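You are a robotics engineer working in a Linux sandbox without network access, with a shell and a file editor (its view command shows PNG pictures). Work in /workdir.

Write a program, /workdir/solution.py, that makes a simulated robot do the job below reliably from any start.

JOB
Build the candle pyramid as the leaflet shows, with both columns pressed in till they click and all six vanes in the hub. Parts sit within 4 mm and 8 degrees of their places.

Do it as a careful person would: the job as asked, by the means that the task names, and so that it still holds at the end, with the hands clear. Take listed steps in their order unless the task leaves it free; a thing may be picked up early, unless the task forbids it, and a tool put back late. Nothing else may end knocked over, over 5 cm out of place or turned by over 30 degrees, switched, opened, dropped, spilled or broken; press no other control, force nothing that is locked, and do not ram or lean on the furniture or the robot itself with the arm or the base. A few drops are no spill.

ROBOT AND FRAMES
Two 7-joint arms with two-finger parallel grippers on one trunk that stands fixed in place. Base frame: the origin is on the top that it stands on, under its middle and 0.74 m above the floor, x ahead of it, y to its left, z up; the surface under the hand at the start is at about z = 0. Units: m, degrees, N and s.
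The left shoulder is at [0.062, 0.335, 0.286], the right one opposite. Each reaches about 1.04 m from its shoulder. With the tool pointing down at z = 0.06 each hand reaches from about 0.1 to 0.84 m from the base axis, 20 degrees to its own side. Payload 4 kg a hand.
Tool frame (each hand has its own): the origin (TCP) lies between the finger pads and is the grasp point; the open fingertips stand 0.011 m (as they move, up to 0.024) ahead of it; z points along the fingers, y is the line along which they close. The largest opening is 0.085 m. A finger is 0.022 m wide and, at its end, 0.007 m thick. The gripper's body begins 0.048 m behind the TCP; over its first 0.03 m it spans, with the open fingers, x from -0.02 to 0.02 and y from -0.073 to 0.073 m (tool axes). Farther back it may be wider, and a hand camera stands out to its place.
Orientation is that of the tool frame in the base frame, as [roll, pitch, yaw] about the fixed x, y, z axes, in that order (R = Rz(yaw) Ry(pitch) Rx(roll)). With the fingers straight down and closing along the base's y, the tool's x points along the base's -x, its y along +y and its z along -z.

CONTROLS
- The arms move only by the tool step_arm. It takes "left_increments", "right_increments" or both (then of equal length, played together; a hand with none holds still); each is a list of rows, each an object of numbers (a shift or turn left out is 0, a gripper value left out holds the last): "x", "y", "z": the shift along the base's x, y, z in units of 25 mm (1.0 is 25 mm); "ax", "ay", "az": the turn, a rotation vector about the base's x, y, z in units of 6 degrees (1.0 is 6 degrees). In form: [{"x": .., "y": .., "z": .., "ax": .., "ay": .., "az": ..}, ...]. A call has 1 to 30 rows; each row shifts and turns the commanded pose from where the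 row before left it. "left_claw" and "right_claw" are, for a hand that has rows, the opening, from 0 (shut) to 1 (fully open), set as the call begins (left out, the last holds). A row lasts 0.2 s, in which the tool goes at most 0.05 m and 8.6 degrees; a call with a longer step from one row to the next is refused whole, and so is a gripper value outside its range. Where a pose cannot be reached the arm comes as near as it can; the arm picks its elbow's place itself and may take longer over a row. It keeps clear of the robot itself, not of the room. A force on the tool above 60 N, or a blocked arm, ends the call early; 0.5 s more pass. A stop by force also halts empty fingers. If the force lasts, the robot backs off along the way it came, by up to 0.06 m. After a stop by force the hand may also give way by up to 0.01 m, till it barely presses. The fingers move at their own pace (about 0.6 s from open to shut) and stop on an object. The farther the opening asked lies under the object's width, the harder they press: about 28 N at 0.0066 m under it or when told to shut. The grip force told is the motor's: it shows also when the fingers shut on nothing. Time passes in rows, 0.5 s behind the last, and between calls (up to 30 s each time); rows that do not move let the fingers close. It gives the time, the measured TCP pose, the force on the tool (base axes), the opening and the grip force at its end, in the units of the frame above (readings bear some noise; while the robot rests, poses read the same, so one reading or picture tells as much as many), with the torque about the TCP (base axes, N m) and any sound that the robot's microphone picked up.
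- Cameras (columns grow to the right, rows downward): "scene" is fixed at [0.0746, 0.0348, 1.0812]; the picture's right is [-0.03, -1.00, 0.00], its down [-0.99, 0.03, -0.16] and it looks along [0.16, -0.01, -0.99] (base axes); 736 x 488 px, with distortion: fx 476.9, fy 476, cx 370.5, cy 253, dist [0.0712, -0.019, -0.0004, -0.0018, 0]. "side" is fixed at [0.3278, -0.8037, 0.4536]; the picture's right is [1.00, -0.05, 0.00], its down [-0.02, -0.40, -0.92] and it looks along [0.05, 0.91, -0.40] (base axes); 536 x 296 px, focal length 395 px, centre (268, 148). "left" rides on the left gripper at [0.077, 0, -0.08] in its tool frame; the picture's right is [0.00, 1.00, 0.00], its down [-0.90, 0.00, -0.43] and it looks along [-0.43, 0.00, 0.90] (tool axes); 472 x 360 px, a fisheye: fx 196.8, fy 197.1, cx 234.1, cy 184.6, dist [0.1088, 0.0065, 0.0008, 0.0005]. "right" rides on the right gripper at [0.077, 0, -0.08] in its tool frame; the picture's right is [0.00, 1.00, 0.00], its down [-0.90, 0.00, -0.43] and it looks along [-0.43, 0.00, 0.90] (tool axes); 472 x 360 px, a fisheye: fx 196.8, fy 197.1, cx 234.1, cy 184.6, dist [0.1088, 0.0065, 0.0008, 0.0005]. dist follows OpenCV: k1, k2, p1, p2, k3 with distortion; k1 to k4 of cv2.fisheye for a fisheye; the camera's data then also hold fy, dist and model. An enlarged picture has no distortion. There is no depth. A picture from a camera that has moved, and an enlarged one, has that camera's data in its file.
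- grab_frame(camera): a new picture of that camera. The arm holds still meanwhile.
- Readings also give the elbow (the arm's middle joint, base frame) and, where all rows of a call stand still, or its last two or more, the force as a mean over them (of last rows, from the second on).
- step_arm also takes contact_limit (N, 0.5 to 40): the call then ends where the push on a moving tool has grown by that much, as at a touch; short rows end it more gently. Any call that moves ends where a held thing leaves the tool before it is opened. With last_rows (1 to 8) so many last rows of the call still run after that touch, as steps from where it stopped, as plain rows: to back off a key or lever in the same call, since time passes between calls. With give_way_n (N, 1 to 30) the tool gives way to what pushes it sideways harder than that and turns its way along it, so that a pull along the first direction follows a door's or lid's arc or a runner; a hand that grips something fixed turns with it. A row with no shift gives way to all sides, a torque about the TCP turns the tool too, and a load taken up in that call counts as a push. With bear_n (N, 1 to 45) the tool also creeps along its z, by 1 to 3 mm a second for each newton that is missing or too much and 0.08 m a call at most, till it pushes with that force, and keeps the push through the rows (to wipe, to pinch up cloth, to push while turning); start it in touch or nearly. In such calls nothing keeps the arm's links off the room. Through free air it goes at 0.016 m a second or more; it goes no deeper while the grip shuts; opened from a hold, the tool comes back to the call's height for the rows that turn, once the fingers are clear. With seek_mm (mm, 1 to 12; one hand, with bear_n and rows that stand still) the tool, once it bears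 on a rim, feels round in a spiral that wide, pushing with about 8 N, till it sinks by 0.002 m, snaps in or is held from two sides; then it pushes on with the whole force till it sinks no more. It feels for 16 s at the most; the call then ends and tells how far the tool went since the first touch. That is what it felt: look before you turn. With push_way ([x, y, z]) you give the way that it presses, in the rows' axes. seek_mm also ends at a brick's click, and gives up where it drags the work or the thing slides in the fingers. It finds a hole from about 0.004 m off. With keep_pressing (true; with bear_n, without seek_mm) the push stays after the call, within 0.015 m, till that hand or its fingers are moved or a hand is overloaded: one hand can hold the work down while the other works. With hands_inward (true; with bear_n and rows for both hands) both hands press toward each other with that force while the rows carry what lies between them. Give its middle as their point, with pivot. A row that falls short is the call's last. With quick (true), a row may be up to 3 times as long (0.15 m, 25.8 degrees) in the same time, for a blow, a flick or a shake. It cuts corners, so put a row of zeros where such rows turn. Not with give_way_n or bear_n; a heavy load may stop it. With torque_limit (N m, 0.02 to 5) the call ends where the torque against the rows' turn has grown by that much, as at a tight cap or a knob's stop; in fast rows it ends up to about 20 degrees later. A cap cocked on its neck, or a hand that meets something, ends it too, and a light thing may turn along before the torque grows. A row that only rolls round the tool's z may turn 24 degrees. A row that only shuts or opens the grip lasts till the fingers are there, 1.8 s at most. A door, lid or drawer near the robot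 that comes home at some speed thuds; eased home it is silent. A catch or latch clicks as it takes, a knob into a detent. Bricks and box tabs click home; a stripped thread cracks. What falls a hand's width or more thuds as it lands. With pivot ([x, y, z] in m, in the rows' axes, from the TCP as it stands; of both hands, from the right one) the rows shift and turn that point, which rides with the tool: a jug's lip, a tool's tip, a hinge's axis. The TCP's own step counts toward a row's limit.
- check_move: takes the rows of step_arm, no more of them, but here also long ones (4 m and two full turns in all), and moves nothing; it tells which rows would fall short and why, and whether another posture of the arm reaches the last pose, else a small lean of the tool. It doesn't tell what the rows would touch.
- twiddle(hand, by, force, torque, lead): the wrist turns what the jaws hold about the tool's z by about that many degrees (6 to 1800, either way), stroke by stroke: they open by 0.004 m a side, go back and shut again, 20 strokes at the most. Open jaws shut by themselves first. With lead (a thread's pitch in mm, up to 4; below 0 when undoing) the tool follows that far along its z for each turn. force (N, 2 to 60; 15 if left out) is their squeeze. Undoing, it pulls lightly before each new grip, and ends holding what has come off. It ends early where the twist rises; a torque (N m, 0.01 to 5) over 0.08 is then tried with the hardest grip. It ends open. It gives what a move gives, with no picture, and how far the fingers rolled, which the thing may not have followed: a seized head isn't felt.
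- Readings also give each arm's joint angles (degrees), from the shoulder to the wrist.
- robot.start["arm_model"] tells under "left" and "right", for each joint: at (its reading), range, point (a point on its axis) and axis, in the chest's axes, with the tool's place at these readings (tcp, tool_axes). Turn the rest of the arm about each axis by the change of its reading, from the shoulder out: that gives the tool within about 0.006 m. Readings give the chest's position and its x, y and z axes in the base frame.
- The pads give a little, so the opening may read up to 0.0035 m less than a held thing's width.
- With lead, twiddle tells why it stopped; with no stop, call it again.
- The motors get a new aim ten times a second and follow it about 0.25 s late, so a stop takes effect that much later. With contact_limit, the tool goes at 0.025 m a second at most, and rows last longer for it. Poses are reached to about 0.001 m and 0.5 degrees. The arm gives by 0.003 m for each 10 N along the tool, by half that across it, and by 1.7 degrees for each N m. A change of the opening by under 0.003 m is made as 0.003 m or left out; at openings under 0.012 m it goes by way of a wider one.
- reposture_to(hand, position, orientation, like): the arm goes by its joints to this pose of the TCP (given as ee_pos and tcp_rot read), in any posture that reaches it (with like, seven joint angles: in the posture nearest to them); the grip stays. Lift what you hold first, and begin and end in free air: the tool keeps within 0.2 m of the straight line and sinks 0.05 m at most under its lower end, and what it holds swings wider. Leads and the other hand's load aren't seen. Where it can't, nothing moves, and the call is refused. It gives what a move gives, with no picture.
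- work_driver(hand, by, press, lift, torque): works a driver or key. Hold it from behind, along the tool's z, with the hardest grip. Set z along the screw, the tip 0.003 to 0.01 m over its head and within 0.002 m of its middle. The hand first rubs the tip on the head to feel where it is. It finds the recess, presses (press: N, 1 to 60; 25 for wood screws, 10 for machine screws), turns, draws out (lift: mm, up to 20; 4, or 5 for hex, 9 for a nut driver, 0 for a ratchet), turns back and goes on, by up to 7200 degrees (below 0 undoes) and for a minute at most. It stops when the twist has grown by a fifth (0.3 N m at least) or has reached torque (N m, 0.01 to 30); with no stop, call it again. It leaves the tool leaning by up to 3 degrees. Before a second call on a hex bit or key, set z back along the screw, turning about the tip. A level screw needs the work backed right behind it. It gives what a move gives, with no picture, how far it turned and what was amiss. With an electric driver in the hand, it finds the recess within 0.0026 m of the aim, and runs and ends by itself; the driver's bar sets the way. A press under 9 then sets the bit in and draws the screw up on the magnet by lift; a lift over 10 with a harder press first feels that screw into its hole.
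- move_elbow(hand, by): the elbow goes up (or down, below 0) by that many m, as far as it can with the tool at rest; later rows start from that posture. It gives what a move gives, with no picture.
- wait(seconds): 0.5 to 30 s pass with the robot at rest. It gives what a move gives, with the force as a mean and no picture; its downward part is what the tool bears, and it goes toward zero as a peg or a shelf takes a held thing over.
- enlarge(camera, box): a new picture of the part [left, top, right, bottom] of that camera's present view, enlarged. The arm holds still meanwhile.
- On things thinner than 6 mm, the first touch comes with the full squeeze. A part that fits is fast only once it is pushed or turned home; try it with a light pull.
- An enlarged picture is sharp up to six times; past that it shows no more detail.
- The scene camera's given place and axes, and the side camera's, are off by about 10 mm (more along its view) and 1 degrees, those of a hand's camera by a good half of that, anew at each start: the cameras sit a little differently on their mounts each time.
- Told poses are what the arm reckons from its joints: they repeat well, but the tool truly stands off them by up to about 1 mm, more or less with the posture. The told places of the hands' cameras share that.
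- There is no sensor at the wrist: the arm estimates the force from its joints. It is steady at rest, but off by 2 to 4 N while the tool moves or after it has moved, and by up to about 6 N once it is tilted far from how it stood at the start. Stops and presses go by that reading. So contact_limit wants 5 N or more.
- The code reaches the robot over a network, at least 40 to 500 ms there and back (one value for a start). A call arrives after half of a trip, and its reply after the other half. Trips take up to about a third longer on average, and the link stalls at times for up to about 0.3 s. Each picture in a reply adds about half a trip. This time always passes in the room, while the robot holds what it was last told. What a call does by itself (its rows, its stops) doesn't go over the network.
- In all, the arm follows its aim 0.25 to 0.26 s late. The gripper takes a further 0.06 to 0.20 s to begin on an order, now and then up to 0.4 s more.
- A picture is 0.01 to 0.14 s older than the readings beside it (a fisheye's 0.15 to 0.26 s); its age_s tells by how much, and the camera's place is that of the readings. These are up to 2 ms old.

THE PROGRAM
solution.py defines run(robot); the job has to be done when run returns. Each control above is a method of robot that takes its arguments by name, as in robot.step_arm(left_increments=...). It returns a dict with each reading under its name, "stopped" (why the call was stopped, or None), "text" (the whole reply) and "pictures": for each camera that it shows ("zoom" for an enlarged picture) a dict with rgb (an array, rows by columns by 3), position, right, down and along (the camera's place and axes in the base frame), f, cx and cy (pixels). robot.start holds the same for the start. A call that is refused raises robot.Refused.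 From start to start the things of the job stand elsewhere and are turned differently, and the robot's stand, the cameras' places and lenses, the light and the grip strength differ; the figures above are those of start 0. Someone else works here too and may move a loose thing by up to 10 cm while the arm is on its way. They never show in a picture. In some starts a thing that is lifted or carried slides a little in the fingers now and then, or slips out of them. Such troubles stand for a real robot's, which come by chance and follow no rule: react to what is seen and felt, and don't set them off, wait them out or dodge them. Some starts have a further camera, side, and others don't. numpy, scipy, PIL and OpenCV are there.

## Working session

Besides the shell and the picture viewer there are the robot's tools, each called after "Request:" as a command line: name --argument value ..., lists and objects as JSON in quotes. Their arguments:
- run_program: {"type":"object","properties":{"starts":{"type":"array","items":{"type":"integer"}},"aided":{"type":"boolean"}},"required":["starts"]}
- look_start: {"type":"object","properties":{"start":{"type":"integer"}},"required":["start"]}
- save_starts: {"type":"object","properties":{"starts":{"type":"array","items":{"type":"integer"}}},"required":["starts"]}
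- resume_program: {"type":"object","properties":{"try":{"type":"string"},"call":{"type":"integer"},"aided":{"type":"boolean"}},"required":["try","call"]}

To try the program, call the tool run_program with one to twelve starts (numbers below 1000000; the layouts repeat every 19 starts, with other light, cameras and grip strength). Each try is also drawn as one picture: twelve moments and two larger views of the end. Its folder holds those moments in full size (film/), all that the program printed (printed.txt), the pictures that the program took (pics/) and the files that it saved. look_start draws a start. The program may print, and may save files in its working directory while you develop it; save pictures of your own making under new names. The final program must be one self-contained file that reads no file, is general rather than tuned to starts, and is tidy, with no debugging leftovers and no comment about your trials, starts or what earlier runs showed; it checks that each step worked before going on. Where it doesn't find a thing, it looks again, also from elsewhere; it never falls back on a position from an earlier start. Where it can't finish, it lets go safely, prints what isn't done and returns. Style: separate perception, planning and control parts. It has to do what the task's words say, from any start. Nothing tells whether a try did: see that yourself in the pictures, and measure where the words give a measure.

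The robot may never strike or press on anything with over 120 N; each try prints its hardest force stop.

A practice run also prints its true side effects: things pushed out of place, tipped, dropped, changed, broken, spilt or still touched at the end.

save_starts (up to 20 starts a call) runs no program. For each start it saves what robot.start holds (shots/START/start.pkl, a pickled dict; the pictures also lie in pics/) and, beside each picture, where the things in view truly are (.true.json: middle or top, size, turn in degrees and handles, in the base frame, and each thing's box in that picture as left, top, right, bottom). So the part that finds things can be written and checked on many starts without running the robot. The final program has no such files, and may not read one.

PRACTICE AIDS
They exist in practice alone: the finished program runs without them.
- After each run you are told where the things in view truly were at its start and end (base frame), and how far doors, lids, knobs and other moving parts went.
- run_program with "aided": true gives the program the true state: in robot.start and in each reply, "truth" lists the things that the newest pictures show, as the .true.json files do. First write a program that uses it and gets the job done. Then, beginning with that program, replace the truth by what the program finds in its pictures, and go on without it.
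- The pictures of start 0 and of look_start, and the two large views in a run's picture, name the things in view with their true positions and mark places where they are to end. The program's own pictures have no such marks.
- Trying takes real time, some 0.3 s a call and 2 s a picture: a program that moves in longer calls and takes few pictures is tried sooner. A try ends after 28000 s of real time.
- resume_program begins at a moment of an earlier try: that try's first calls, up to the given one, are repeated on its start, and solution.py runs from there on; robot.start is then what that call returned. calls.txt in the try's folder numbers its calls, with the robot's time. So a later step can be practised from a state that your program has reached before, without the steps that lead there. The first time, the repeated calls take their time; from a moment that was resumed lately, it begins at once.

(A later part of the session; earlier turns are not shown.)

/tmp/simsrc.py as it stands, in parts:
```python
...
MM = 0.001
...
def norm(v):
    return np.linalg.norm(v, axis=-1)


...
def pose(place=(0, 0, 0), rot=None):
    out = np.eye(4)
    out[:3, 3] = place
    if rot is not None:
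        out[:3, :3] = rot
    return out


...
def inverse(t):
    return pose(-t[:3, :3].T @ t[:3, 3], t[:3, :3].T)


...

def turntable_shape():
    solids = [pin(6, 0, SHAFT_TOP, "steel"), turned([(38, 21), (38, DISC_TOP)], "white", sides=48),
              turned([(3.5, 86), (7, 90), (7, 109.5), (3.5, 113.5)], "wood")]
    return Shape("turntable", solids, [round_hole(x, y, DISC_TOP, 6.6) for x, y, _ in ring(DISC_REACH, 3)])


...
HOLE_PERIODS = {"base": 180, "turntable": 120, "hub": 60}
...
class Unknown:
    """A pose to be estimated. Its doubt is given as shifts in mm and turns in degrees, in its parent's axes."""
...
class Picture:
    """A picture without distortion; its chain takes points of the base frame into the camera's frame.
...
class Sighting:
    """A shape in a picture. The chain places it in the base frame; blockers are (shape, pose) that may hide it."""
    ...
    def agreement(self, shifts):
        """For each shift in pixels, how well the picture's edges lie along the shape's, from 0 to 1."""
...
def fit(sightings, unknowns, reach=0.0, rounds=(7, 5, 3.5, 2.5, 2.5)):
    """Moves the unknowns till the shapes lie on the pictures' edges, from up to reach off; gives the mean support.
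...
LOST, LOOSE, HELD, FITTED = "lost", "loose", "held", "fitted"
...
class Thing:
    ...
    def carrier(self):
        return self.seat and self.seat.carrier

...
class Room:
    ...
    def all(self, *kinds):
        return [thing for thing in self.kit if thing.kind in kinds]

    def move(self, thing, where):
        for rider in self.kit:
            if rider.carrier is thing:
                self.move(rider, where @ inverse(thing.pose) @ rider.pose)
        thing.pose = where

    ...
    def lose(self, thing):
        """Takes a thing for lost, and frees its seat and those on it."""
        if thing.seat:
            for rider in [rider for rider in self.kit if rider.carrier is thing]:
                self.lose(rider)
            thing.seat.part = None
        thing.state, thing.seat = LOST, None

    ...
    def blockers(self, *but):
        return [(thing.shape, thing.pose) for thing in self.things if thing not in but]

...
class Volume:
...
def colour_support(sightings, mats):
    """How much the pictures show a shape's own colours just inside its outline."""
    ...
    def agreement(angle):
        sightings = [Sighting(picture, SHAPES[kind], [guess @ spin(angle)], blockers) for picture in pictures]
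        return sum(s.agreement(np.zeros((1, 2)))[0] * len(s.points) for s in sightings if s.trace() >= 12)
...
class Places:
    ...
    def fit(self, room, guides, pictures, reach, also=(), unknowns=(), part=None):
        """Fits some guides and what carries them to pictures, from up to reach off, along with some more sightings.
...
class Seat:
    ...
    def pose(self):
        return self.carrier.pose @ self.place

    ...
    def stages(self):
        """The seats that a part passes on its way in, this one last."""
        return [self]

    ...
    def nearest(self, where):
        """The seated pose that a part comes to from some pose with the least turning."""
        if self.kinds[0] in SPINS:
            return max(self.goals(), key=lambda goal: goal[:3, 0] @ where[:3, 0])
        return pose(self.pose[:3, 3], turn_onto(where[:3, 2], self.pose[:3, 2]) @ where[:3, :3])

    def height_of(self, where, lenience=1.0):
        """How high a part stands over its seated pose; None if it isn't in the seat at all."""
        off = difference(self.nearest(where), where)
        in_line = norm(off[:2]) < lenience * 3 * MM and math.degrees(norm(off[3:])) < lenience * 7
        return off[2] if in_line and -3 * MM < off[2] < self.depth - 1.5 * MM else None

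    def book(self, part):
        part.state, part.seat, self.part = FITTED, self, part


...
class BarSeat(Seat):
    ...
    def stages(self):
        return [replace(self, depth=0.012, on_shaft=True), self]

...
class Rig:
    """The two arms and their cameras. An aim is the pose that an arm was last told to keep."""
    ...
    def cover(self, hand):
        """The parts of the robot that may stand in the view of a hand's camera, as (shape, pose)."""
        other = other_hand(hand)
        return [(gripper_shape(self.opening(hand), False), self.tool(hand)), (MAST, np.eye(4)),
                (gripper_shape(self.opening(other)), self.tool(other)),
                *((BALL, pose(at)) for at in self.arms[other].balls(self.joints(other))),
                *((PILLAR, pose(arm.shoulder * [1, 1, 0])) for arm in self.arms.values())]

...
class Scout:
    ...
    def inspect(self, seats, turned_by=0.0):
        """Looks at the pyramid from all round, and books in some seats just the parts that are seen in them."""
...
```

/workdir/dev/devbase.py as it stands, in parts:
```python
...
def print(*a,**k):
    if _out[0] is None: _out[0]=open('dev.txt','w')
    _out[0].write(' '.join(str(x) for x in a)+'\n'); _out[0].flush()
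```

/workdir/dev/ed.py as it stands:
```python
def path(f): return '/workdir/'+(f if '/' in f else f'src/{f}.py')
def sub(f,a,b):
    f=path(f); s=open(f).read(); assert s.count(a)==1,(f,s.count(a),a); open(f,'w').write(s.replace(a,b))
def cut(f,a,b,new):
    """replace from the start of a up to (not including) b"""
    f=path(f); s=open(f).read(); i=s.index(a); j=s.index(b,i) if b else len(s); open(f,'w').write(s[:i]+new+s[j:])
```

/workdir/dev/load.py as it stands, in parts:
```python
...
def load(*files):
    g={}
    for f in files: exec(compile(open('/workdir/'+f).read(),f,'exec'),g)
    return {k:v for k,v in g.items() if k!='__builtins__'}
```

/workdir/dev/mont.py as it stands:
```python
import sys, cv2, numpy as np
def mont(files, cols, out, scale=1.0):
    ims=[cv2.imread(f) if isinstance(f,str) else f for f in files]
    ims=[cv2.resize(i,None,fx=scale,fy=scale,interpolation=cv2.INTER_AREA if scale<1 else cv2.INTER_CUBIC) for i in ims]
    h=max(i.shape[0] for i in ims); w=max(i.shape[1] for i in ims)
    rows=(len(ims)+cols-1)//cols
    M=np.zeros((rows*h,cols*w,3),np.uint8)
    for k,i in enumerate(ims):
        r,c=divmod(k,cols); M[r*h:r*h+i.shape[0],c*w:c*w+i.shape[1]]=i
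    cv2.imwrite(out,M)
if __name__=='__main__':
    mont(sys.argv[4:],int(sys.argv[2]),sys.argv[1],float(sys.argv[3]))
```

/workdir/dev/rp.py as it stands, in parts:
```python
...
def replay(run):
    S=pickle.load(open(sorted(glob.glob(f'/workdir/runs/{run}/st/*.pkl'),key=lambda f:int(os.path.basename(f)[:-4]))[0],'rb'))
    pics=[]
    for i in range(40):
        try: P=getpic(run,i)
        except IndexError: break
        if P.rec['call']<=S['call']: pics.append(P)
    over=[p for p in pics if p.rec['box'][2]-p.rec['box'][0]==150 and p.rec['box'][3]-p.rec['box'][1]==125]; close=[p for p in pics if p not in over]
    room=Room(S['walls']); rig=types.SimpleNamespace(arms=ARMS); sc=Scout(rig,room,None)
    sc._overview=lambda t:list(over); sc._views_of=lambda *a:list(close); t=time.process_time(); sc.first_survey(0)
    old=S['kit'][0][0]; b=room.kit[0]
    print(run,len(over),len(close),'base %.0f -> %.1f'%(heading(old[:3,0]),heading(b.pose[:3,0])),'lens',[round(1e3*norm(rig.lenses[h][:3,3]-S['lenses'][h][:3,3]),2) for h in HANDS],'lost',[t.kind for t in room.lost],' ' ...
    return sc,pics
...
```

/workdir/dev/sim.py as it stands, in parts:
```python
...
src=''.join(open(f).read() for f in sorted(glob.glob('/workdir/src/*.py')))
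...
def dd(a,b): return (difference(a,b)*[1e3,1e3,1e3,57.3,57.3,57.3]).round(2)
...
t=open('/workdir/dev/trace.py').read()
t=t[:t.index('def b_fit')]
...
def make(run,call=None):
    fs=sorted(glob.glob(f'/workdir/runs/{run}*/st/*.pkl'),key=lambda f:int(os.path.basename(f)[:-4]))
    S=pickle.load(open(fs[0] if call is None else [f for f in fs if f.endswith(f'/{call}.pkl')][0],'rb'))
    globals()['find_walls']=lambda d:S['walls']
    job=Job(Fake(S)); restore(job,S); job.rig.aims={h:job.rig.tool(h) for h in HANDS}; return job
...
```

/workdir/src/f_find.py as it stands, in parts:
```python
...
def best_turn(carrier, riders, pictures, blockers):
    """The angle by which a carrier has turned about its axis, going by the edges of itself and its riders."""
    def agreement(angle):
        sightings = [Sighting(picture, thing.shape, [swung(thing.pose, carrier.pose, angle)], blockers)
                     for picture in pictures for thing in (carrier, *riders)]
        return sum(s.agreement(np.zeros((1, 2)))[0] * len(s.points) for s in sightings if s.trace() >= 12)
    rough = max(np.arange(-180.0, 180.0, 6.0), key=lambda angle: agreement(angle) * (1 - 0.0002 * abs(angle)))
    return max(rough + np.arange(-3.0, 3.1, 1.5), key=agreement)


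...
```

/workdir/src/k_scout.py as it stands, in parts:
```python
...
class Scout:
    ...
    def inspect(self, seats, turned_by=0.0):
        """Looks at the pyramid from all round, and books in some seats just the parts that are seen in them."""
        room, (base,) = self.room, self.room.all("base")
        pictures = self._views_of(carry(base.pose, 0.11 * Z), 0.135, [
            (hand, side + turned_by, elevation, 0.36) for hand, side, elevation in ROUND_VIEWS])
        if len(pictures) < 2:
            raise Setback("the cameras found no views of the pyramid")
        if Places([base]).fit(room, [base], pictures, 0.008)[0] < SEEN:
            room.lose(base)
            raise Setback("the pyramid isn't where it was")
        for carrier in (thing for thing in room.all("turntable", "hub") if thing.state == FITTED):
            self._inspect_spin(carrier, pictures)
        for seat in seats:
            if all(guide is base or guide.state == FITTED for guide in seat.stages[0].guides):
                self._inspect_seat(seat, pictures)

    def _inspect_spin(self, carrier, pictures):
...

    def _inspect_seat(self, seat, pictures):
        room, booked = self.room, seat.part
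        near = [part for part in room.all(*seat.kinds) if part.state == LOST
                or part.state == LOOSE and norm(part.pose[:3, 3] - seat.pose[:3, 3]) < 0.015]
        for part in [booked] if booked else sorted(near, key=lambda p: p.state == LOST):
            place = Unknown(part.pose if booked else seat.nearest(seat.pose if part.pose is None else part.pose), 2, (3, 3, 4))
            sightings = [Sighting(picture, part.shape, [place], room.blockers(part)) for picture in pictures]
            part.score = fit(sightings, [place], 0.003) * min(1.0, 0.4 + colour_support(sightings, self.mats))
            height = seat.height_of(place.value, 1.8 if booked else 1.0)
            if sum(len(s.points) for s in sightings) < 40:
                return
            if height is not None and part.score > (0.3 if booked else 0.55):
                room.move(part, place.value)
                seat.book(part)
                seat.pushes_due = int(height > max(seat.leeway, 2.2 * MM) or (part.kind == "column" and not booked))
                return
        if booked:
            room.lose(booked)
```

```bash
cd /workdir && cat dev/ed.py dev/sim.py dev/simall.sh dev/ins.py dev/devbase.py dev/trace.py
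```

```text
def path(f): return '/workdir/'+(f if '/' in f else f'src/{f}.py')
def sub(f,a,b):
    f=path(f); s=open(f).read(); assert s.count(a)==1,(f,s.count(a),a); open(f,'w').write(s.replace(a,b))
def cut(f,a,b,new):
    """replace from the start of a up to (not including) b"""
    f=path(f); s=open(f).read(); i=s.index(a); j=s.index(b,i) if b else len(s); open(f,'w').write(s[:i]+new+s[j:])
"""offline kinematic stand-in: python3 sim.py RUN CALL  (perception is taken as perfect)"""
import os,sys; os.environ['OPENBLAS_NUM_THREADS']='1'
import pickle,glob,time,traceback
src=''.join(open(f).read() for f in sorted(glob.glob('/workdir/src/*.py')))
open('/tmp/simsrc.py','w').write(src); exec(compile(src,'/tmp/simsrc.py','exec'))
np.set_printoptions(precision=3,suppress=True,linewidth=220)
LOG=[None]*4; CALLS=[0]; TAG=['']
def dd(a,b): return (difference(a,b)*[1e3,1e3,1e3,57.3,57.3,57.3]).round(2)
WIDTH={}
class Fake:
    class Refused(Exception): pass
    def __init__(s,S):
        s.start=dict(S['readings']); s.start['pictures']={'scene':None}
        s.r={k:v for k,v in s.start.items() if k not in('pictures','arm_model')}; s.r['text']=''; s.r['stopped']=None
        s.arm={h:Arm(s.start['arm_model'][h],np.array(s.start['chest position'])) for h in HANDS}
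    def set(s,h,q,T):
        s.r[h+'_joint angles']=q; s.r[h+'_ee_pos']=T[:3,3]; s.r[h+'_tcp_rot']=Rotation.from_matrix(T[:3,:3]).as_euler('xyz',degrees=True)
    def step_arm(s,**a):
        CALLS[0]+=1; s.r['text']=''
        for h in HANDS:
            if h+'_increments' in a:
                T=pose(s.r[h+'_ee_pos'],Rotation.from_euler('xyz',s.r[h+'_tcp_rot'],degrees=True).as_matrix()); Ts=[]
                for r in a[h+'_increments']:
                    N=pose(T[:3,3]+.025*np.array([r.get(k,0) for k in 'xyz']),Rotation.from_rotvec([6*r.get(k,0) for k in('ax','ay','az')],degrees=True).as_matrix()@T[:3,:3]); Ts+=line(T,N); T=N; s.r['t']+=.2
                q=s.arm[h].follow(np.array(s.r[h+'_joint angles']),Ts)
                if q is None: print('  !! cannot follow',h,np.round(s.r[h+'_joint angles'])); s.r['t']+=.7; return dict(s.r,stopped='blocked')
                s.set(h,q[-1],T)
                if h+'_claw' in a: s.r[h+'_opening']=a[h+'_claw']*.085 or WIDTH[h]
        s.r['t']+=.7; return dict(s.r)
    def reposture_to(s,hand,position,orientation,like):
        CALLS[0]+=1; s.r['t']+=1+np.abs(np.array(like)-s.r[hand+'_joint angles']).max()/20; s.set(hand,np.array(like),s.arm[hand].tool(np.array(like))); return dict(s.r)
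Scout.confirm=lambda s,h,p:True
Scout.measure=lambda s,*a:(1.,1.,1.)
for n in('first_survey','survey','search','inspect'): setattr(Scout,n,lambda s,*a:None)
_sd=Fitter.leave
def lg(s):
    _sd(s); p=s.part; p.state=LOOSE
    if True:
        up=p.pose[2,:3]; best=None
        for rest in sum(RANKED_RESTS[p.kind],[]):
            for way in [rest,*SETTLING.get((p.kind,rest),())]:
                R=resting(p.kind,*way); a=angle_between(R[2,:3],up) if p.kind in SPINS else abs(lean(R)-lean(p.pose))
                if best is None or a<best[0]: best=a,rest,R
        if best[0]<5:
            R=best[2]; k=0 if p.kind in SPINS else 2
            site=pose(p.middle*[1,1,0],turn(Z,heading(p.pose[:3,k])-heading(R[:3,k])))
            p.pose=site@resting(p.kind,*best[1]); print(' settled to',best[1])
Fitter.leave=lg
def sink(s,stage,push,tw=()):
    h=s._height(stage); g=shifted(s.rig.aims[s.hand],-min(push,h)*stage.pose[:3,2]); s.rig.press(s.hand,g,*(swung(g,stage.pose,a) for a in tw)); s.rig.clicks+=push-h>.004; return s._height(stage)
Fitter._sink=sink
_fi=Fitter.__init__
def fi(s,scout,plan): _fi(s,scout,plan); WIDTH[plan.hand]=plan.grasp.width
Fitter.__init__=fi
t=open('/workdir/dev/trace.py').read()
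t=t[:t.index('def b_fit')]
t='\n'.join(l for l in t.split('\n') if not l.startswith(("wrapm(Scout,'confirm'","wrapm(Scout,'measure'","wrapm(Scout,'inspect'","wrapm(Rig,'press'","wrapm(Fitter,'_enter'","wrapm(Fitter,'insert'","wrapm(Fitter,'pick'","for n in('first_s")))
exec(t)
def make(run,call=None):
    fs=sorted(glob.glob(f'/workdir/runs/{run}*/st/*.pkl'),key=lambda f:int(os.path.basename(f)[:-4]))
    S=pickle.load(open(fs[0] if call is None else [f for f in fs if f.endswith(f'/{call}.pkl')][0],'rb'))
    globals()['find_walls']=lambda d:S['walls']
    job=Job(Fake(S)); restore(job,S); job.rig.aims={h:job.rig.tool(h) for h in HANDS}; return job
if __name__=='__main__':
    d='/workdir/runs/sim_'+sys.argv[1].replace('sim_','')+'/st'; os.makedirs(d,exist_ok=True)
    wrapm(Job,'advance',None,lambda s:pickle.dump(state(s),open(d+'/%d.pkl'%CALLS[0],'wb')))
    Job.PATIENCE=3; job=make(*sys.argv[1:]); job.build(); job.finish(); print('END t %.0f cpu %.0f'%(job.rig.readings['t'],time.process_time()))
#!/bin/bash
# simall.sh RUN...: offline builds, two at a time
mkdir -p /tmp/so; cd /workdir/dev
printf '%s\n' "$@" | xargs -P2 -I{} sh -c 'mkdir -p /tmp/so/{}; python3 -u sim.py {} > /tmp/so/{}/dev.txt 2>&1'
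"""ins.py RUN CALL FIRSTPIC: an inspection replayed"""
from sim import *
exec(open("/workdir/dev/tools.py").read())
G=globals(); exec(compile(src[src.index('class Scout'):src.index('class Fitter')].replace('class Scout','class Scout2'),'x','exec'))
def pic(run,i):
    p=pickle.load(open(glob.glob(f'/workdir/runs/{run}*/lg/{i}.pkl')[0],'rb')); p['rgb']=cv2.imdecode(p['rgb'],1)
    class R:
        arms=job.rig.arms; tool=lambda s,h:p['T'][h]; joints=lambda s,h:p['q'][h]; opening=lambda s,h:p['opening'][h]
    P=Picture(p,[Unknown(np.eye(4),.25,.04),p['lens'],inverse(p['T'][p['hand']])],p['hand'],Rig.cover(R(),p['hand'])); P.rec=p; return P
run,call,first=sys.argv[1],sys.argv[2],int(sys.argv[3])
job=make(run,call); sc=Scout2(job.rig,job.room,job.mover); sc.mats=job.scout.mats
pics=[pic(run,i) for i in range(first,first+4)]; sc._views_of=lambda *a,**k:pics
_h=Seat.height_of
def h(s,w,l=1.0):
    r=_h(s,w,l); print('  ',s.kinds[0],dd(s.nearest(w),w),r if r is None else mm(r)); return r
Seat.height_of=h
sc.inspect(job.seats)
print([(s.kinds[0][:3],round(s.part.score,2)) if s.part else None for s in job.seats],[(t.kind,t.score) for t in job.room.lost])
ims=[]
for t in job.room.lost:
  for P in pics:
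    s=Sighting(P,t.shape,[t.pose],job.room.blockers(t)); fit([s],[P.wobble],0,(3,2.5)); P.rgb=P.rec['rgb']
    im=overlay(P,[s],1.6); u=(P.project(t.middle)*1.6).astype(int); im=cv2.getRectSubPix(im,(420,420),(float(u[0]),float(u[1]))); cv2.putText(im,'%.2f %d'%(s.support,len(s.points)),(4,16),0,.5,(0,255,255),1); ims.append(im)
if ims: mont(ims,4,'/workdir/view/a.png')
import pickle, time, json, traceback
np.set_printoptions(precision=3,suppress=True,linewidth=220)
LOG=[]; CALLS=[0]; MOVES=open('moves.pkl','wb'); WATCH=[]; SAID=[]
_call=Rig.call
def call(self,name,**a):
    CALLS[0]+=1
    q0={h:self.joints(h) for h in HANDS}; T0={h:self.aims[h] for h in HANDS}
    r=_call(self,name,**a)
    if name!='enlarge': pickle.dump((CALLS[0],name,a,q0,T0,{h:self.joints(h) for h in HANDS},r['stopped']),MOVES); MOVES.flush()
    for t in r.get('truth',{}).get('things',[]) if isinstance(r.get('truth'),dict) else r.get('truth',[]):
        if WATCH and any(w in t['name'] for w in WATCH):
            msg=' '.join(map(str,('     truth',t['name'],mm(t.get('centre',t.get('middle'))),t.get('tilt'),t.get('yaw'))))
            if msg not in SAID[-6:]: print(msg); SAID.append(msg)
    ex=[l for l in r['text'].split('\n') if l and not l.startswith(('hardest press','truth','left_','right_','t:','chest','left joints','right joints','stops so far','head pan'))]
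    if name!='enlarge' and (ex or r['stopped']): print('  >> call',CALLS[0],name,'t=%.0f'%self.readings['t'],r['stopped'],ex)
    if name=='enlarge':
        p=dict(r['pictures']['zoom']); p['rgb']=cv2.imencode('.png',p['rgb'])[1]
        p.update(hand=a['camera'],box=a['box'],T={h:self.tool(h) for h in HANDS},q={h:self.joints(h) for h in HANDS},opening={h:self.opening(h) for h in HANDS},t=self.readings['t'],call=CALLS[0],lens=self.lenses[a['camera']],offsets=dict(self.offsets),tag=TAG[0])
        LOG.append(p)
    return r
Rig.call=call
TAG=['']
def dd(a,b): return (difference(a,b)*[1e3,1e3,1e3,57.3,57.3,57.3]).round(2)
_out=[None]
def print(*a,**k):
    if _out[0] is None: _out[0]=open('dev.txt','w')
    _out[0].write(' '.join(str(x) for x in a)+'\n'); _out[0].flush()
import copy, os
def mm(v): return (np.asarray(v)*1e3).round(1)
def wrapm(cls,name,after=None,before=None):
    f=getattr(cls,name)
    def g(self,*a,**k):
        c=before(self,*a,**k) if before else None
        r=f(self,*a,**k)
        if after: after(self,r,c,*a,**k)
        return r
    setattr(cls,name,g)
VERB=[2]
def T(rig): return 't%.0f c%d'%(rig.readings['t'],CALLS[0])
CPU=[0]
def a_plan(s,r,c,scout,p):
    print('\nPLAN',T(s.rig),p.part.kind,mm(p.part.middle),'lean %.0f'%lean(p.part.pose),p.hand,type(p.seat).__name__,'cost %.0f/%.0f'%(p.grasp.cost,p.cost),'tilt %.0f side %.0f'%(180-lean(p.part.pose@p.tool),heading((p.part.pose@p.tool)[:3,0])),'cpu %.0f'%time.process_time())
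wrapm(Fitter,'__init__',a_plan)
wrapm(Scout,'confirm',lambda s,r,c,h,p:print(' confirm %.2f'%p.score,mm(p.middle-c[0]),'%.1f'%np.degrees(norm(difference(c[1],p.pose)[3:])),'pic',len(LOG)-1),lambda s,h,p:(TAG.__setitem__(0,'confirm'),p.middle,p.pose)[1:])
def a_meas(s,r,c,part,chain,stage,places,hands,reach,*a):
    P=through(chain)
    print(' meas',''.join(h[0] for h in hands),'sup %.2f %.2f %.2f'%r,'part',dd(c[0],P).round(1),'guide',dd(c[1],stage.pose).round(1),'off',mm(P[:3,3]-stage.pose[:3,3]),'%.1f'%np.degrees(norm(difference(stage.nearest(P),P)[3:])),'pic',len(LOG)-len(hands))
    G=Places.under(stage.guides)
    for p in LOG[-len(hands):]: p['shown']=[(part.kind,P)]+[(g.kind,g.pose) for g in G]; p['others']=[(t.kind,t.pose) for t in s.room.things if t is not part and t not in G]; p['before']=c[0]
wrapm(Scout,'measure',a_meas,lambda s,part,chain,stage,*a:(TAG.__setitem__(0,'meas'),through(chain),stage.pose)[1:])
def a_insp(s,r,c,seats,*a):
    print('INSPECT',T(s.rig),'pics',c,'..',len(LOG)-1,'cpu %.0f'%time.process_time())
    for p in LOG[c:]: p['shown']=[(t.kind,t.pose) for t in s.room.things if t.lineage[0].kind=='base']; p['others']=[(t.kind,t.pose) for t in s.room.things if t.lineage[0].kind!='base']
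    for q in seats:
        if q.part: print('   ',q.part.kind,dd(q.nearest(q.part.pose),q.part.pose).round(1),'%.2f'%q.part.score,q.pushes_due or '')
wrapm(Scout,'inspect',a_insp,lambda s,*a:(TAG.__setitem__(0,'inspect'),len(LOG))[1])
wrapm(Room,'lose',None,lambda s,t:print(' LOSE',t.kind,t.state,mm(t.middle)))
def a_watch(s,r,c,hand,part,stage,*a):
    d=s.rig.camera(other_hand(hand))[:3,3]-stage.mouths().mean(0); print(' watch',r,T(s.rig),'side %.0f (own %.0f) elev %.0f dist %.2f cpu %.1f'%(heading(d),heading(s.rig.tool(hand)[:3,0]),90-angle_between(d,Z),norm(d),time.process_time()-c))
wrapm(Scout,'watch',a_watch,lambda s,*a:time.process_time())
wrapm(Fitter,'pick',lambda s,r,c:print(' picked',T(s.rig),'opening',mm(s.rig.opening(s.hand))))
def a_press(s,r,c,hand,goal,*a): print('  press',T(s),'asked',mm(goal[2,3]-c[2,3]),'got',mm(s.tool(hand)[:3,3]-c[:3,3]),'Fmax',FMAX[0],'F',s.force(hand),'tw' if a else '')
wrapm(Rig,'press',a_press,lambda s,hand,*a:s.tool(hand))
wrapm(Fitter,'_enter',lambda s,r,c,st:print(' entered',T(s.rig),'off',mm(s.part.pose[:3,3]-st.pose[:3,3])))
wrapm(Fitter,'insert',lambda s,r,c,st:print(' inserted',T(s.rig),'clicked',s.clicked,'off',mm(s.part.pose[:3,3]-st.pose[:3,3]),'F',s.rig.force(s.hand)))
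wrapm(Mover,'park',lambda s,r,c,h,*a:print(' park',h,r,T(s.rig)))
def a_play(s,r,c,hand,stops,step,**k):
    if step==.0012: FMAX[0]=s.force(hand)
FMAX=[0]; wrapm(Rig,'_play',a_play)
def a_glide(s,r,c,hand,stops,step=.04,*a,**k):
    if VERB[0]>2 and stops and step<.02: print('    glide',mm(stops[-1][:3,3]-c[:3,3]),'miss',mm(s.tool(hand)[:3,3]-stops[-1][:3,3]),'%.2f'%np.degrees(norm(difference(stops[-1],s.tool(hand))[3:])),'F',s.force(hand))
wrapm(Rig,'glide',a_glide,lambda s,hand,*a,**k:s.tool(hand))
def a_survey(s,r,c,*a):
    print('SURVEY',T(s.rig),'lost',[t.kind for t in s.room.kit if t.state==LOST],' '.join('%s%.0f'%(t.kind[:2],100*t.score) for t in s.room.things),'cpu %.0f'%time.process_time())
for n in('first_survey','survey','search'): wrapm(Scout,n,a_survey,lambda s,*a:TAG.__setitem__(0,'survey'))
def a_study(s,r,c,k,*a):
    print(' STUDY',T(s.rig),mm(k.middle),'lean %.0f heading %.0f'%(lean(k.pose),heading(k.pose[:3,2])),'pics',c,'..',len(LOG)-1)
    for p in LOG[c:]: p['shown']=[('knob',k.pose)]; p['others']=[(t.kind,t.pose) for t in s.room.things if t is not k]
wrapm(Scout,'_study_knob',a_study,lambda s,k,*a:len(LOG))
def state(job):
    """the world model, for resuming"""
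    pack=lambda t:None if t is None else job.room.kit.index(t)
    return dict(kit=[(t.pose,t.score,t.state,None) for t in job.room.kit],walls=job.room.walls,clutter=job.room.clutter,lenses=job.rig.lenses,offsets=job.rig.offsets,mats=job.scout.mats,seats=[[pack(s.part) for s in g] for g in job.steps],readings={k:v for k,v in job.rig.readings.items() if k!='pictures'},call=CALLS[0])
def restore(job,S):
    kit=job.room.kit
    for t,(p,sc,st,c) in zip(kit,S['kit']): t.pose,t.score,t.state=p,sc,st
    job.room.walls,job.room.clutter,job.rig.lenses,job.rig.offsets,job.scout.mats=S['walls'],S['clutter'],S['lenses'],S['offsets'],S['mats']
    for g,ps in zip(job.steps,S['seats']):
        for s,p in zip(g,ps):
            if p is not None: s.book(kit[p])
    CALLS[0]=S['call']; job.rig.aims={h:job.rig.tool(h) for h in HANDS}
def b_fit(s,*a):
    os.makedirs('st',exist_ok=True); S=state(s); S['clutter']=S['clutter'].astype(np.float32); pickle.dump(S,open('st/%d.pkl'%CALLS[0],'wb')); flush()
def flush():
    os.makedirs('lg',exist_ok=True)
    for i,p in enumerate(LOG):
        if p is not None: pickle.dump(p,open('lg/%d.pkl'%i,'wb')); LOG[i]=None
wrapm(Job,'advance',None,b_fit)
RESUME=None
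if os.path.exists('/workdir/dev/resume.txt'): RESUME=open('/workdir/dev/resume.txt').read().split()
_run=run
def run(robot):
    t0=time.time()
    try:
        if RESUME:
            S=pickle.load(open(f'/workdir/runs/{RESUME[0]}/st/{RESUME[1]}.pkl','rb')); robot.start={**S['readings'],**robot.start}
            globals()['find_walls']=lambda d:S['walls']; robot.start['pictures']={'scene':None}
            Scout.first_survey=lambda s,*a:None
            _init=Job.__init__
            def init(s,r): _init(s,r); restore(s,S)
            Job.__init__=init
        _run(robot)
    except Exception: print(traceback.format_exc())
    flush(); print('END real %.0f cpu %.0f calls %d'%(time.time()-t0,time.process_time(),CALLS[0]))
```

```bash
cd /workdir/dev && cat > /tmp/e.py <<'EOF'
from ed import *
sub('f_find','''    """The angle by which a carrier has turned about its axis, going by the edges of itself and its riders."""''','''    """The least turn of a carrier about its axis that brings its holes and its riders to where the pictures show such."""''')
sub('f_find','''    rough = max(np.arange(-180.0, 180.0, 6.0), key=lambda angle: agreement(angle) * (1 - 0.0002 * abs(angle)))
    return max(rough + np.arange(-3.0, 3.1, 1.5), key=agreement)''','''    most = HOLE_PERIODS[carrier.kind] / 2
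    rough = max(np.arange(-most, most + 1, 2.5), key=lambda angle: agreement(angle) * (1 - 0.0005 * abs(angle)))
    return max(rough + np.arange(-1.5, 1.6, 0.75), key=agreement)''')
sub('k_scout','''        for seat in seats:
            if all(guide is base or guide.state == FITTED for guide in seat.stages[0].guides):
                self._inspect_seat(seat, pictures)
''','''        for taken, seat in itertools.product((True, False), seats):
            if bool(seat.part) == taken and all(guide is base or guide.state == FITTED for guide in seat.stages[0].guides):
                self._inspect_seat(seat, pictures)
''')
cut('k_scout','''    def _inspect_seat(self, seat, pictures):''',None,'''    def _suspect(self, seat, kind):
        """The part of a kind that is the likeliest to be in a seat where none is booked; None if all are fitted."""
        def likelihood(part):
            return part.state == LOOSE and norm(part.pose[:3, 3] - seat.pose[:3, 3]) < 0.015, part.state == LOST, -part.score
        return max((part for part in self.room.all(kind) if part.state != FITTED), key=likelihood, default=None)

    def _inspect_seat(self, seat, pictures):
        room, booked = self.room, seat.part
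        for part in [booked] if booked else filter(None, (self._suspect(seat, kind) for kind in seat.kinds)):
            place = Unknown(part.pose if booked else seat.nearest(seat.pose), 2, (3, 3, 4))
            sightings = [Sighting(picture, part.shape, [place], room.blockers(part)) for picture in pictures]
            score = fit(sightings, [place], 0.003) * min(1.0, 0.4 + colour_support(sightings, self.mats))
            height = seat.height_of(place.value, 1.8 if booked else 1.0)
            if sum(len(s.points) for s in sightings) < 40:
                return
            if height is not None and score > (0.3 if booked else 0.55):
                room.move(part, place.value)
                seat.book(part)
                seat.pushes_due = int(height > max(seat.leeway, 2.2 * MM) or (part.kind == "column" and not booked))
                return
        if booked:
            room.lose(booked)
''')
EOF
python3 /tmp/e.py; grep -n "INSPECT" ../runs/02*/dev.txt ../runs/019*/dev.txt ../runs/017*/dev.txt | cut -c1-120
```

```text
../runs/023_start39/dev.txt:178:INSPECT t723 c417 pics 110 .. 113 cpu 71
../runs/023_start39/dev.txt:285:INSPECT t1099 c624 pics 162 .. 165 cpu 105
../runs/023_start39/dev.txt:353:INSPECT t1310 c738 pics 190 .. 193 cpu 127
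../runs/023_start39/dev.txt:438:INSPECT t1785 c907 pics 233 .. 236 cpu 249
../runs/023_start50/dev.txt:190:INSPECT t868 c453 pics 118 .. 121 cpu 74
../runs/023_start50/dev.txt:396:INSPECT t1727 c879 pics 230 .. 233 cpu 165
../runs/023_start50/dev.txt:459:INSPECT t2068 c1002 pics 260 .. 263 cpu 239
../runs/023_start53/dev.txt:101:INSPECT t575 c247 pics 72 .. 75 cpu 61
../runs/023_start53/dev.txt:194:INSPECT t994 c447 pics 121 .. 124 cpu 84
../runs/023_start53/dev.txt:411:INSPECT t2108 c893 pics 231 .. 234 cpu 210
../runs/023_start54/dev.txt:176:INSPECT t825 c427 pics 110 .. 113 cpu 74
../runs/023_start54/dev.txt:198:INSPECT t955 c493 pics 142 .. 145 cpu 95
../runs/023_start54/dev.txt:213:INSPECT t1054 c542 pics 170 .. 173 cpu 115
../runs/023_start54/dev.txt:227:INSPECT t1147 c590 pics 198 .. 201 cpu 136
../runs/023_start54/dev.txt:242:INSPECT t1237 c633 pics 226 .. 229 cpu 158
../runs/023_start54/dev.txt:256:INSPECT t1325 c676 pics 254 .. 257 cpu 180
../runs/023_start54/dev.txt:271:INSPECT t1412 c721 pics 282 .. 285 cpu 201
../runs/023_start54/dev.txt:286:INSPECT t1493 c763 pics 310 .. 313 cpu 222
../runs/023_start54/dev.txt:300:INSPECT t1579 c806 pics 338 .. 341 cpu 243
../runs/023_start55/dev.txt:180:INSPECT t998 c429 pics 111 .. 114 cpu 78
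../runs/023_start55/dev.txt:411:INSPECT t2420 c964 pics 253 .. 256 cpu 307
../runs/023_start56/dev.txt:122:INSPECT t768 c345 pics 105 .. 108 cpu 90
../runs/023_start56/dev.txt:228:INSPECT t1283 c586 pics 161 .. 164 cpu 129
../runs/023_start56/dev.txt:427:INSPECT t2150 c991 pics 265 .. 268 cpu 194
../runs/019_start46/dev.txt:176:INSPECT t722 c415 pics 110 .. 113 cpu 86
../runs/019_start46/dev.txt:290:INSPECT t1133 c665 pics 179 .. 182 cpu 125
../runs/019_start46/dev.txt:351:INSPECT t1374 c820 pics 232 .. 235 cpu 150
../runs/019_start46/dev.txt:408:INSPECT t1590 c963 pics 277 .. 280 cpu 172
../runs/019_start46/dev.txt:466:INSPECT t1819 c1109 pics 324 .. 327 cpu 193
../runs/019_start46/dev.txt:521:INSPECT t1997 c1233 pics 367 .. 370 cpu 216
../runs/019_start46/dev.txt:593:INSPECT t2321 c1408 pics 419 .. 422 cpu 305
../runs/019_start46/dev.txt:652:INSPECT t2563 c1558 pics 468 .. 471 cpu 324
../runs/019_start47/dev.txt:173:INSPECT t716 c403 pics 110 .. 113 cpu 85
../runs/019_start47/dev.txt:382:INSPECT t1511 c828 pics 213 .. 216 cpu 159
../runs/019_start48/dev.txt:175:INSPECT t705 c406 pics 110 .. 113 cpu 83
../runs/019_start48/dev.txt:415:INSPECT t1672 c910 pics 232 .. 235 cpu 207
../runs/019_start49/dev.txt:187:INSPECT t913 c462 pics 119 .. 122 cpu 96
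../runs/019_start49/dev.txt:392:INSPECT t1684 c865 pics 221 .. 224 cpu 157
../runs/019_start51/dev.txt:186:INSPECT t770 c438 pics 115 .. 118 cpu 92
../runs/019_start51/dev.txt:417:INSPECT t1690 c917 pics 228 .. 231 cpu 214
../runs/019_start52/dev.txt:181:INSPECT t740 c432 pics 113 .. 116 cpu 85
../runs/019_start52/dev.txt:527:INSPECT t1882 c981 pics 236 .. 239 cpu 271
../runs/017_start20/dev.txt:481:INSPECT t769 c417 pics 110 .. 113 cpu 108
../runs/017_start21/dev.txt:176:INSPECT t768 c422 pics 111 .. 114 cpu 108
../runs/017_start21/dev.txt:374:INSPECT t1467 c814 pics 205 .. 208 cpu 181
../runs/017_start22/dev.txt:27:INSPECT t256 c116 pics 46 .. 49 cpu 56
../runs/017_start22/dev.txt:48:INSPECT t385 c176 pics 67 .. 70 cpu 74
../runs/017_start22/dev.txt:88:INSPECT t617 c299 pics 106 .. 109 cpu 109
../runs/017_start22/dev.txt:261:INSPECT t1331 c665 pics 197 .. 200 cpu 174
../runs/017_start23/dev.txt:181:INSPECT t818 c412 pics 113 .. 116 cpu 106
../runs/017_start24/dev.txt:185:INSPECT t979 c450 pics 111 .. 114 cpu 123
../runs/017_start24/dev.txt:203:INSPECT t1030 c466 pics 116 .. 119 cpu 130
../runs/017_start24/dev.txt:319:INSPECT t1446 c680 pics 170 .. 173 cpu 174
../runs/017_start26/dev.txt:176:INSPECT t768 c408 pics 110 .. 113 cpu 107
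../runs/017_start26/dev.txt:314:INSPECT t1231 c665 pics 179 .. 182 cpu 159Traceback (most recent call last):
  File "/tmp/e.py", line 1, in <module>
    from ed import *
ModuleNotFoundError: No module named 'ed'
```

```bash
cd /workdir/dev && PYTHONPATH=. python3 /tmp/e.py && cat > ins2.py <<'EOF'
"""ins2.py RUN...: all inspections replayed, with the scores of booked, empty and unbooked seats"""
from sim import *
import re as _re
exec(open("/workdir/dev/tools.py").read())
s2=src[src.index('class Scout'):src.index('class Fitter')].replace('class Scout','class Scout2').replace("            if sum(len(s.points) for s in sightings) < 40:","            REC.append((part.kind,bool(booked),score,height,sum(len(s.points) for s in sightings)))\n            if sum(len(s.points) for s in sightings) < 40:")
exec(compile(s2,'x','exec')); REC=[]
def pic(run,i):
    p=pickle.load(open(glob.glob(f'/workdir/runs/{run}*/lg/{i}.pkl')[0],'rb')); p['rgb']=cv2.imdecode(p['rgb'],1)
    class R:
        arms=job.rig.arms; tool=lambda s,h:p['T'][h]; joints=lambda s,h:p['q'][h]; opening=lambda s,h:p['opening'][h]
    P=Picture(p,[Unknown(np.eye(4),.25,.04),p['lens'],inverse(p['T'][p['hand']])],p['hand'],Rig.cover(R(),p['hand'])); P.rec=p; return P
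import builtins
for run in sys.argv[1:]:
    calls=sorted(int(os.path.basename(f)[:-4]) for f in glob.glob(f'/workdir/runs/{run}/st/*.pkl'))
    for c,a,b in _re.findall(r'INSPECT t\d+ c(\d+) pics (\d+) \.\. (\d+)',open(f'/workdir/runs/{run}/dev.txt').read())[:4]:
        call=max(k for k in calls if k<int(c)); job=make(run,call); sc=Scout2(job.rig,job.room,job.mover); sc.mats=job.scout.mats
        pics=[pic(run,i) for i in range(int(a),int(b)+1)]; sc._views_of=lambda *a,**k:pics
        before=[s.part for s in job.seats]; P0={t:t.pose for t in job.room.all('turntable','hub')}; REC.clear(); t0=time.process_time()
        sc.inspect(job.seats); f=lambda r:'%s%.0f%s'%(r[0][:2],100*r[2],'' if r[3] is not None else 'x')
        builtins.print(run,call,'cpu %.0f'%(time.process_time()-t0),'turn',[round(dd(P0[t],t.pose)[5]) for t in P0 if t.state==FITTED],'changed',sum(x is not s.part for x,s in zip(before,job.seats)),'| min booked',f(min((r for r in REC if r[1]),key=lambda r:r[2])),'| empty',*[f(r) for r in REC if not r[1]])
        REC.clear()
        for s in job.seats:
            if s.part and s.kinds[0] in('tree','candle','knob','vane'):
                p=s.part; p.state=LOST; p.seat=None; s.part=None; sc._inspect_seat(s,pics)
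        builtins.print('      unbooked',*[f(r) for r in REC],flush=True)
EOF
(python3 ins2.py 023_start39 023_start50 023_start55 > /tmp/a.txt 2>&1 &  python3 ins2.py 023_start53 023_start56 019_start52 019_start48 > /tmp/b.txt 2>&1; wait); grep -v LOSE /tmp/a.txt /tmp/b.txt -h
```

```text
023_start39 405 cpu 4 turn [0] changed 0 | min booked tr72 | empty ba14 kn8 kn11x hu4
      unbooked tr80 tr73 to90 ca91 ca93 ca99 ca92
023_start39 611 cpu 5 turn [0, 0] changed 1 | min booked tr55 | empty va17 va12 va14 va91 va13 va18
      unbooked tr77 tr55 to86 ca89 ca95 ca94 ca92 kn87 kn96 va91
023_start39 723 cpu 6 turn [1, 0] changed 1 | min booked tr53 | empty va13 va90 va17
      unbooked tr77 tr50 tr15 to85 ca93 ca96 ca91 ca89 kn98 kn96 va85 va83 va86 va90
023_start39 896 cpu 7 turn [-1, -1] changed 0 | min booked tr55 | empty
      unbooked tr78 tr54 tr17 to88 ca89 ca96 ca96 ca92 kn93 kn100 va89 va87 va84 va88 va88 va89
023_start50 443 cpu 4 turn [-1] changed 0 | min booked tr61 | empty ba19 kn9 kn6 hu4
      unbooked to94 tr68 tr61 ca96 ca95 ca97 ca91
023_start50 865 cpu 7 turn [-4, 0] changed 0 | min booked tr43 | empty va15
      unbooked to90 tr42 tr47 ca98 ca94 ca95 ca97 kn95 kn97 va89 va84 va82 va88 va73
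023_start50 989 cpu 7 turn [4, 0] changed 0 | min booked tr43 | empty
      unbooked to96 tr44 tr47 ca98 ca95 ca97 ca94 kn96 kn89 va91 va86 va85 va85 va80 va93
023_start55 418 cpu 4 turn [0] changed 0 | min booked tr69 | empty ba18 kn11x kn10 hu5x
      unbooked to92 tr76 tr75 ca96 ca97 ca96 ca94
023_start55 952 cpu 7 turn [-3, 1] changed 0 | min booked tr48 | empty va18
      unbooked to90 tr78 tr50 ca94 ca96 ca95 ca93 kn93 kn99 va76 va92 va90 va88 va90
023_start53 237 cpu 4 turn [1] changed 0 | min booked tr60 | empty to10 ca7 ca8 ca6 ca7 ba17 kn8 kn10x hu7
      unbooked tr56 tr63
023_start53 437 cpu 4 turn [0] changed 0 | min booked tr48 | empty ba18 kn6 kn9 hu6
      unbooked tr51 tr17 to89 tr64 ca98 ca88 ca94 ca90
023_start53 881 cpu 7 turn [1, -1] changed 0 | min booked tr35 | empty
      unbooked tr40 tr14 to83 tr38 ca94 ca85 ca91 ca89 kn74 kn98 va75 va81 va88 va89 va86 va82
023_start56 329 cpu 3 turn [0] changed 0 | min booked tr61 | empty tr7 ca8 ca7 ca8 ca7 ba19 kn8 kn12x hu3
      unbooked tr73 tr18 to86
023_start56 576 cpu 4 turn [-1] changed 0 | min booked tr60 | empty ba19 kn10 kn7 hu5
      unbooked tr63 tr71 to92 ca97 ca94 ca95 ca95
023_start56 980 cpu 8 turn [-3, -1] changed 0 | min booked tr41 | empty
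      unbooked tr44 tr61 tr18x to95 ca98 ca96 ca96 ca95 kn97 kn87 va87 va84 va89 va88 va78 va91
019_start52 421 cpu 4 turn [1] changed 0 | min booked tr73 | empty ba15 kn6 kn11 hu5
      unbooked tr76 to96 tr87 ca97 ca97 ca96 ca96
019_start52 965 cpu 8 turn [-1, -1] changed 0 | min booked tr61 | empty
      unbooked tr58 to95 tr79 ca96 ca96 ca96 ca95 kn97 kn99 va92 va92 va92 va87 va74 va90
019_start48 394 cpu 4 turn [1] changed 0 | min booked tr76 | empty ba19 kn10 kn10 hu6x
      unbooked to91 tr76 tr79 ca96 ca94 ca97 ca93
019_start48 899 cpu 7 turn [-2, -1] changed 0 | min booked tr71 | empty
      unbooked to90 tr81 tr73 ca95 ca97 ca97 ca93 kn96 kn95 va92 va91 va88 va94 va90 va87
```

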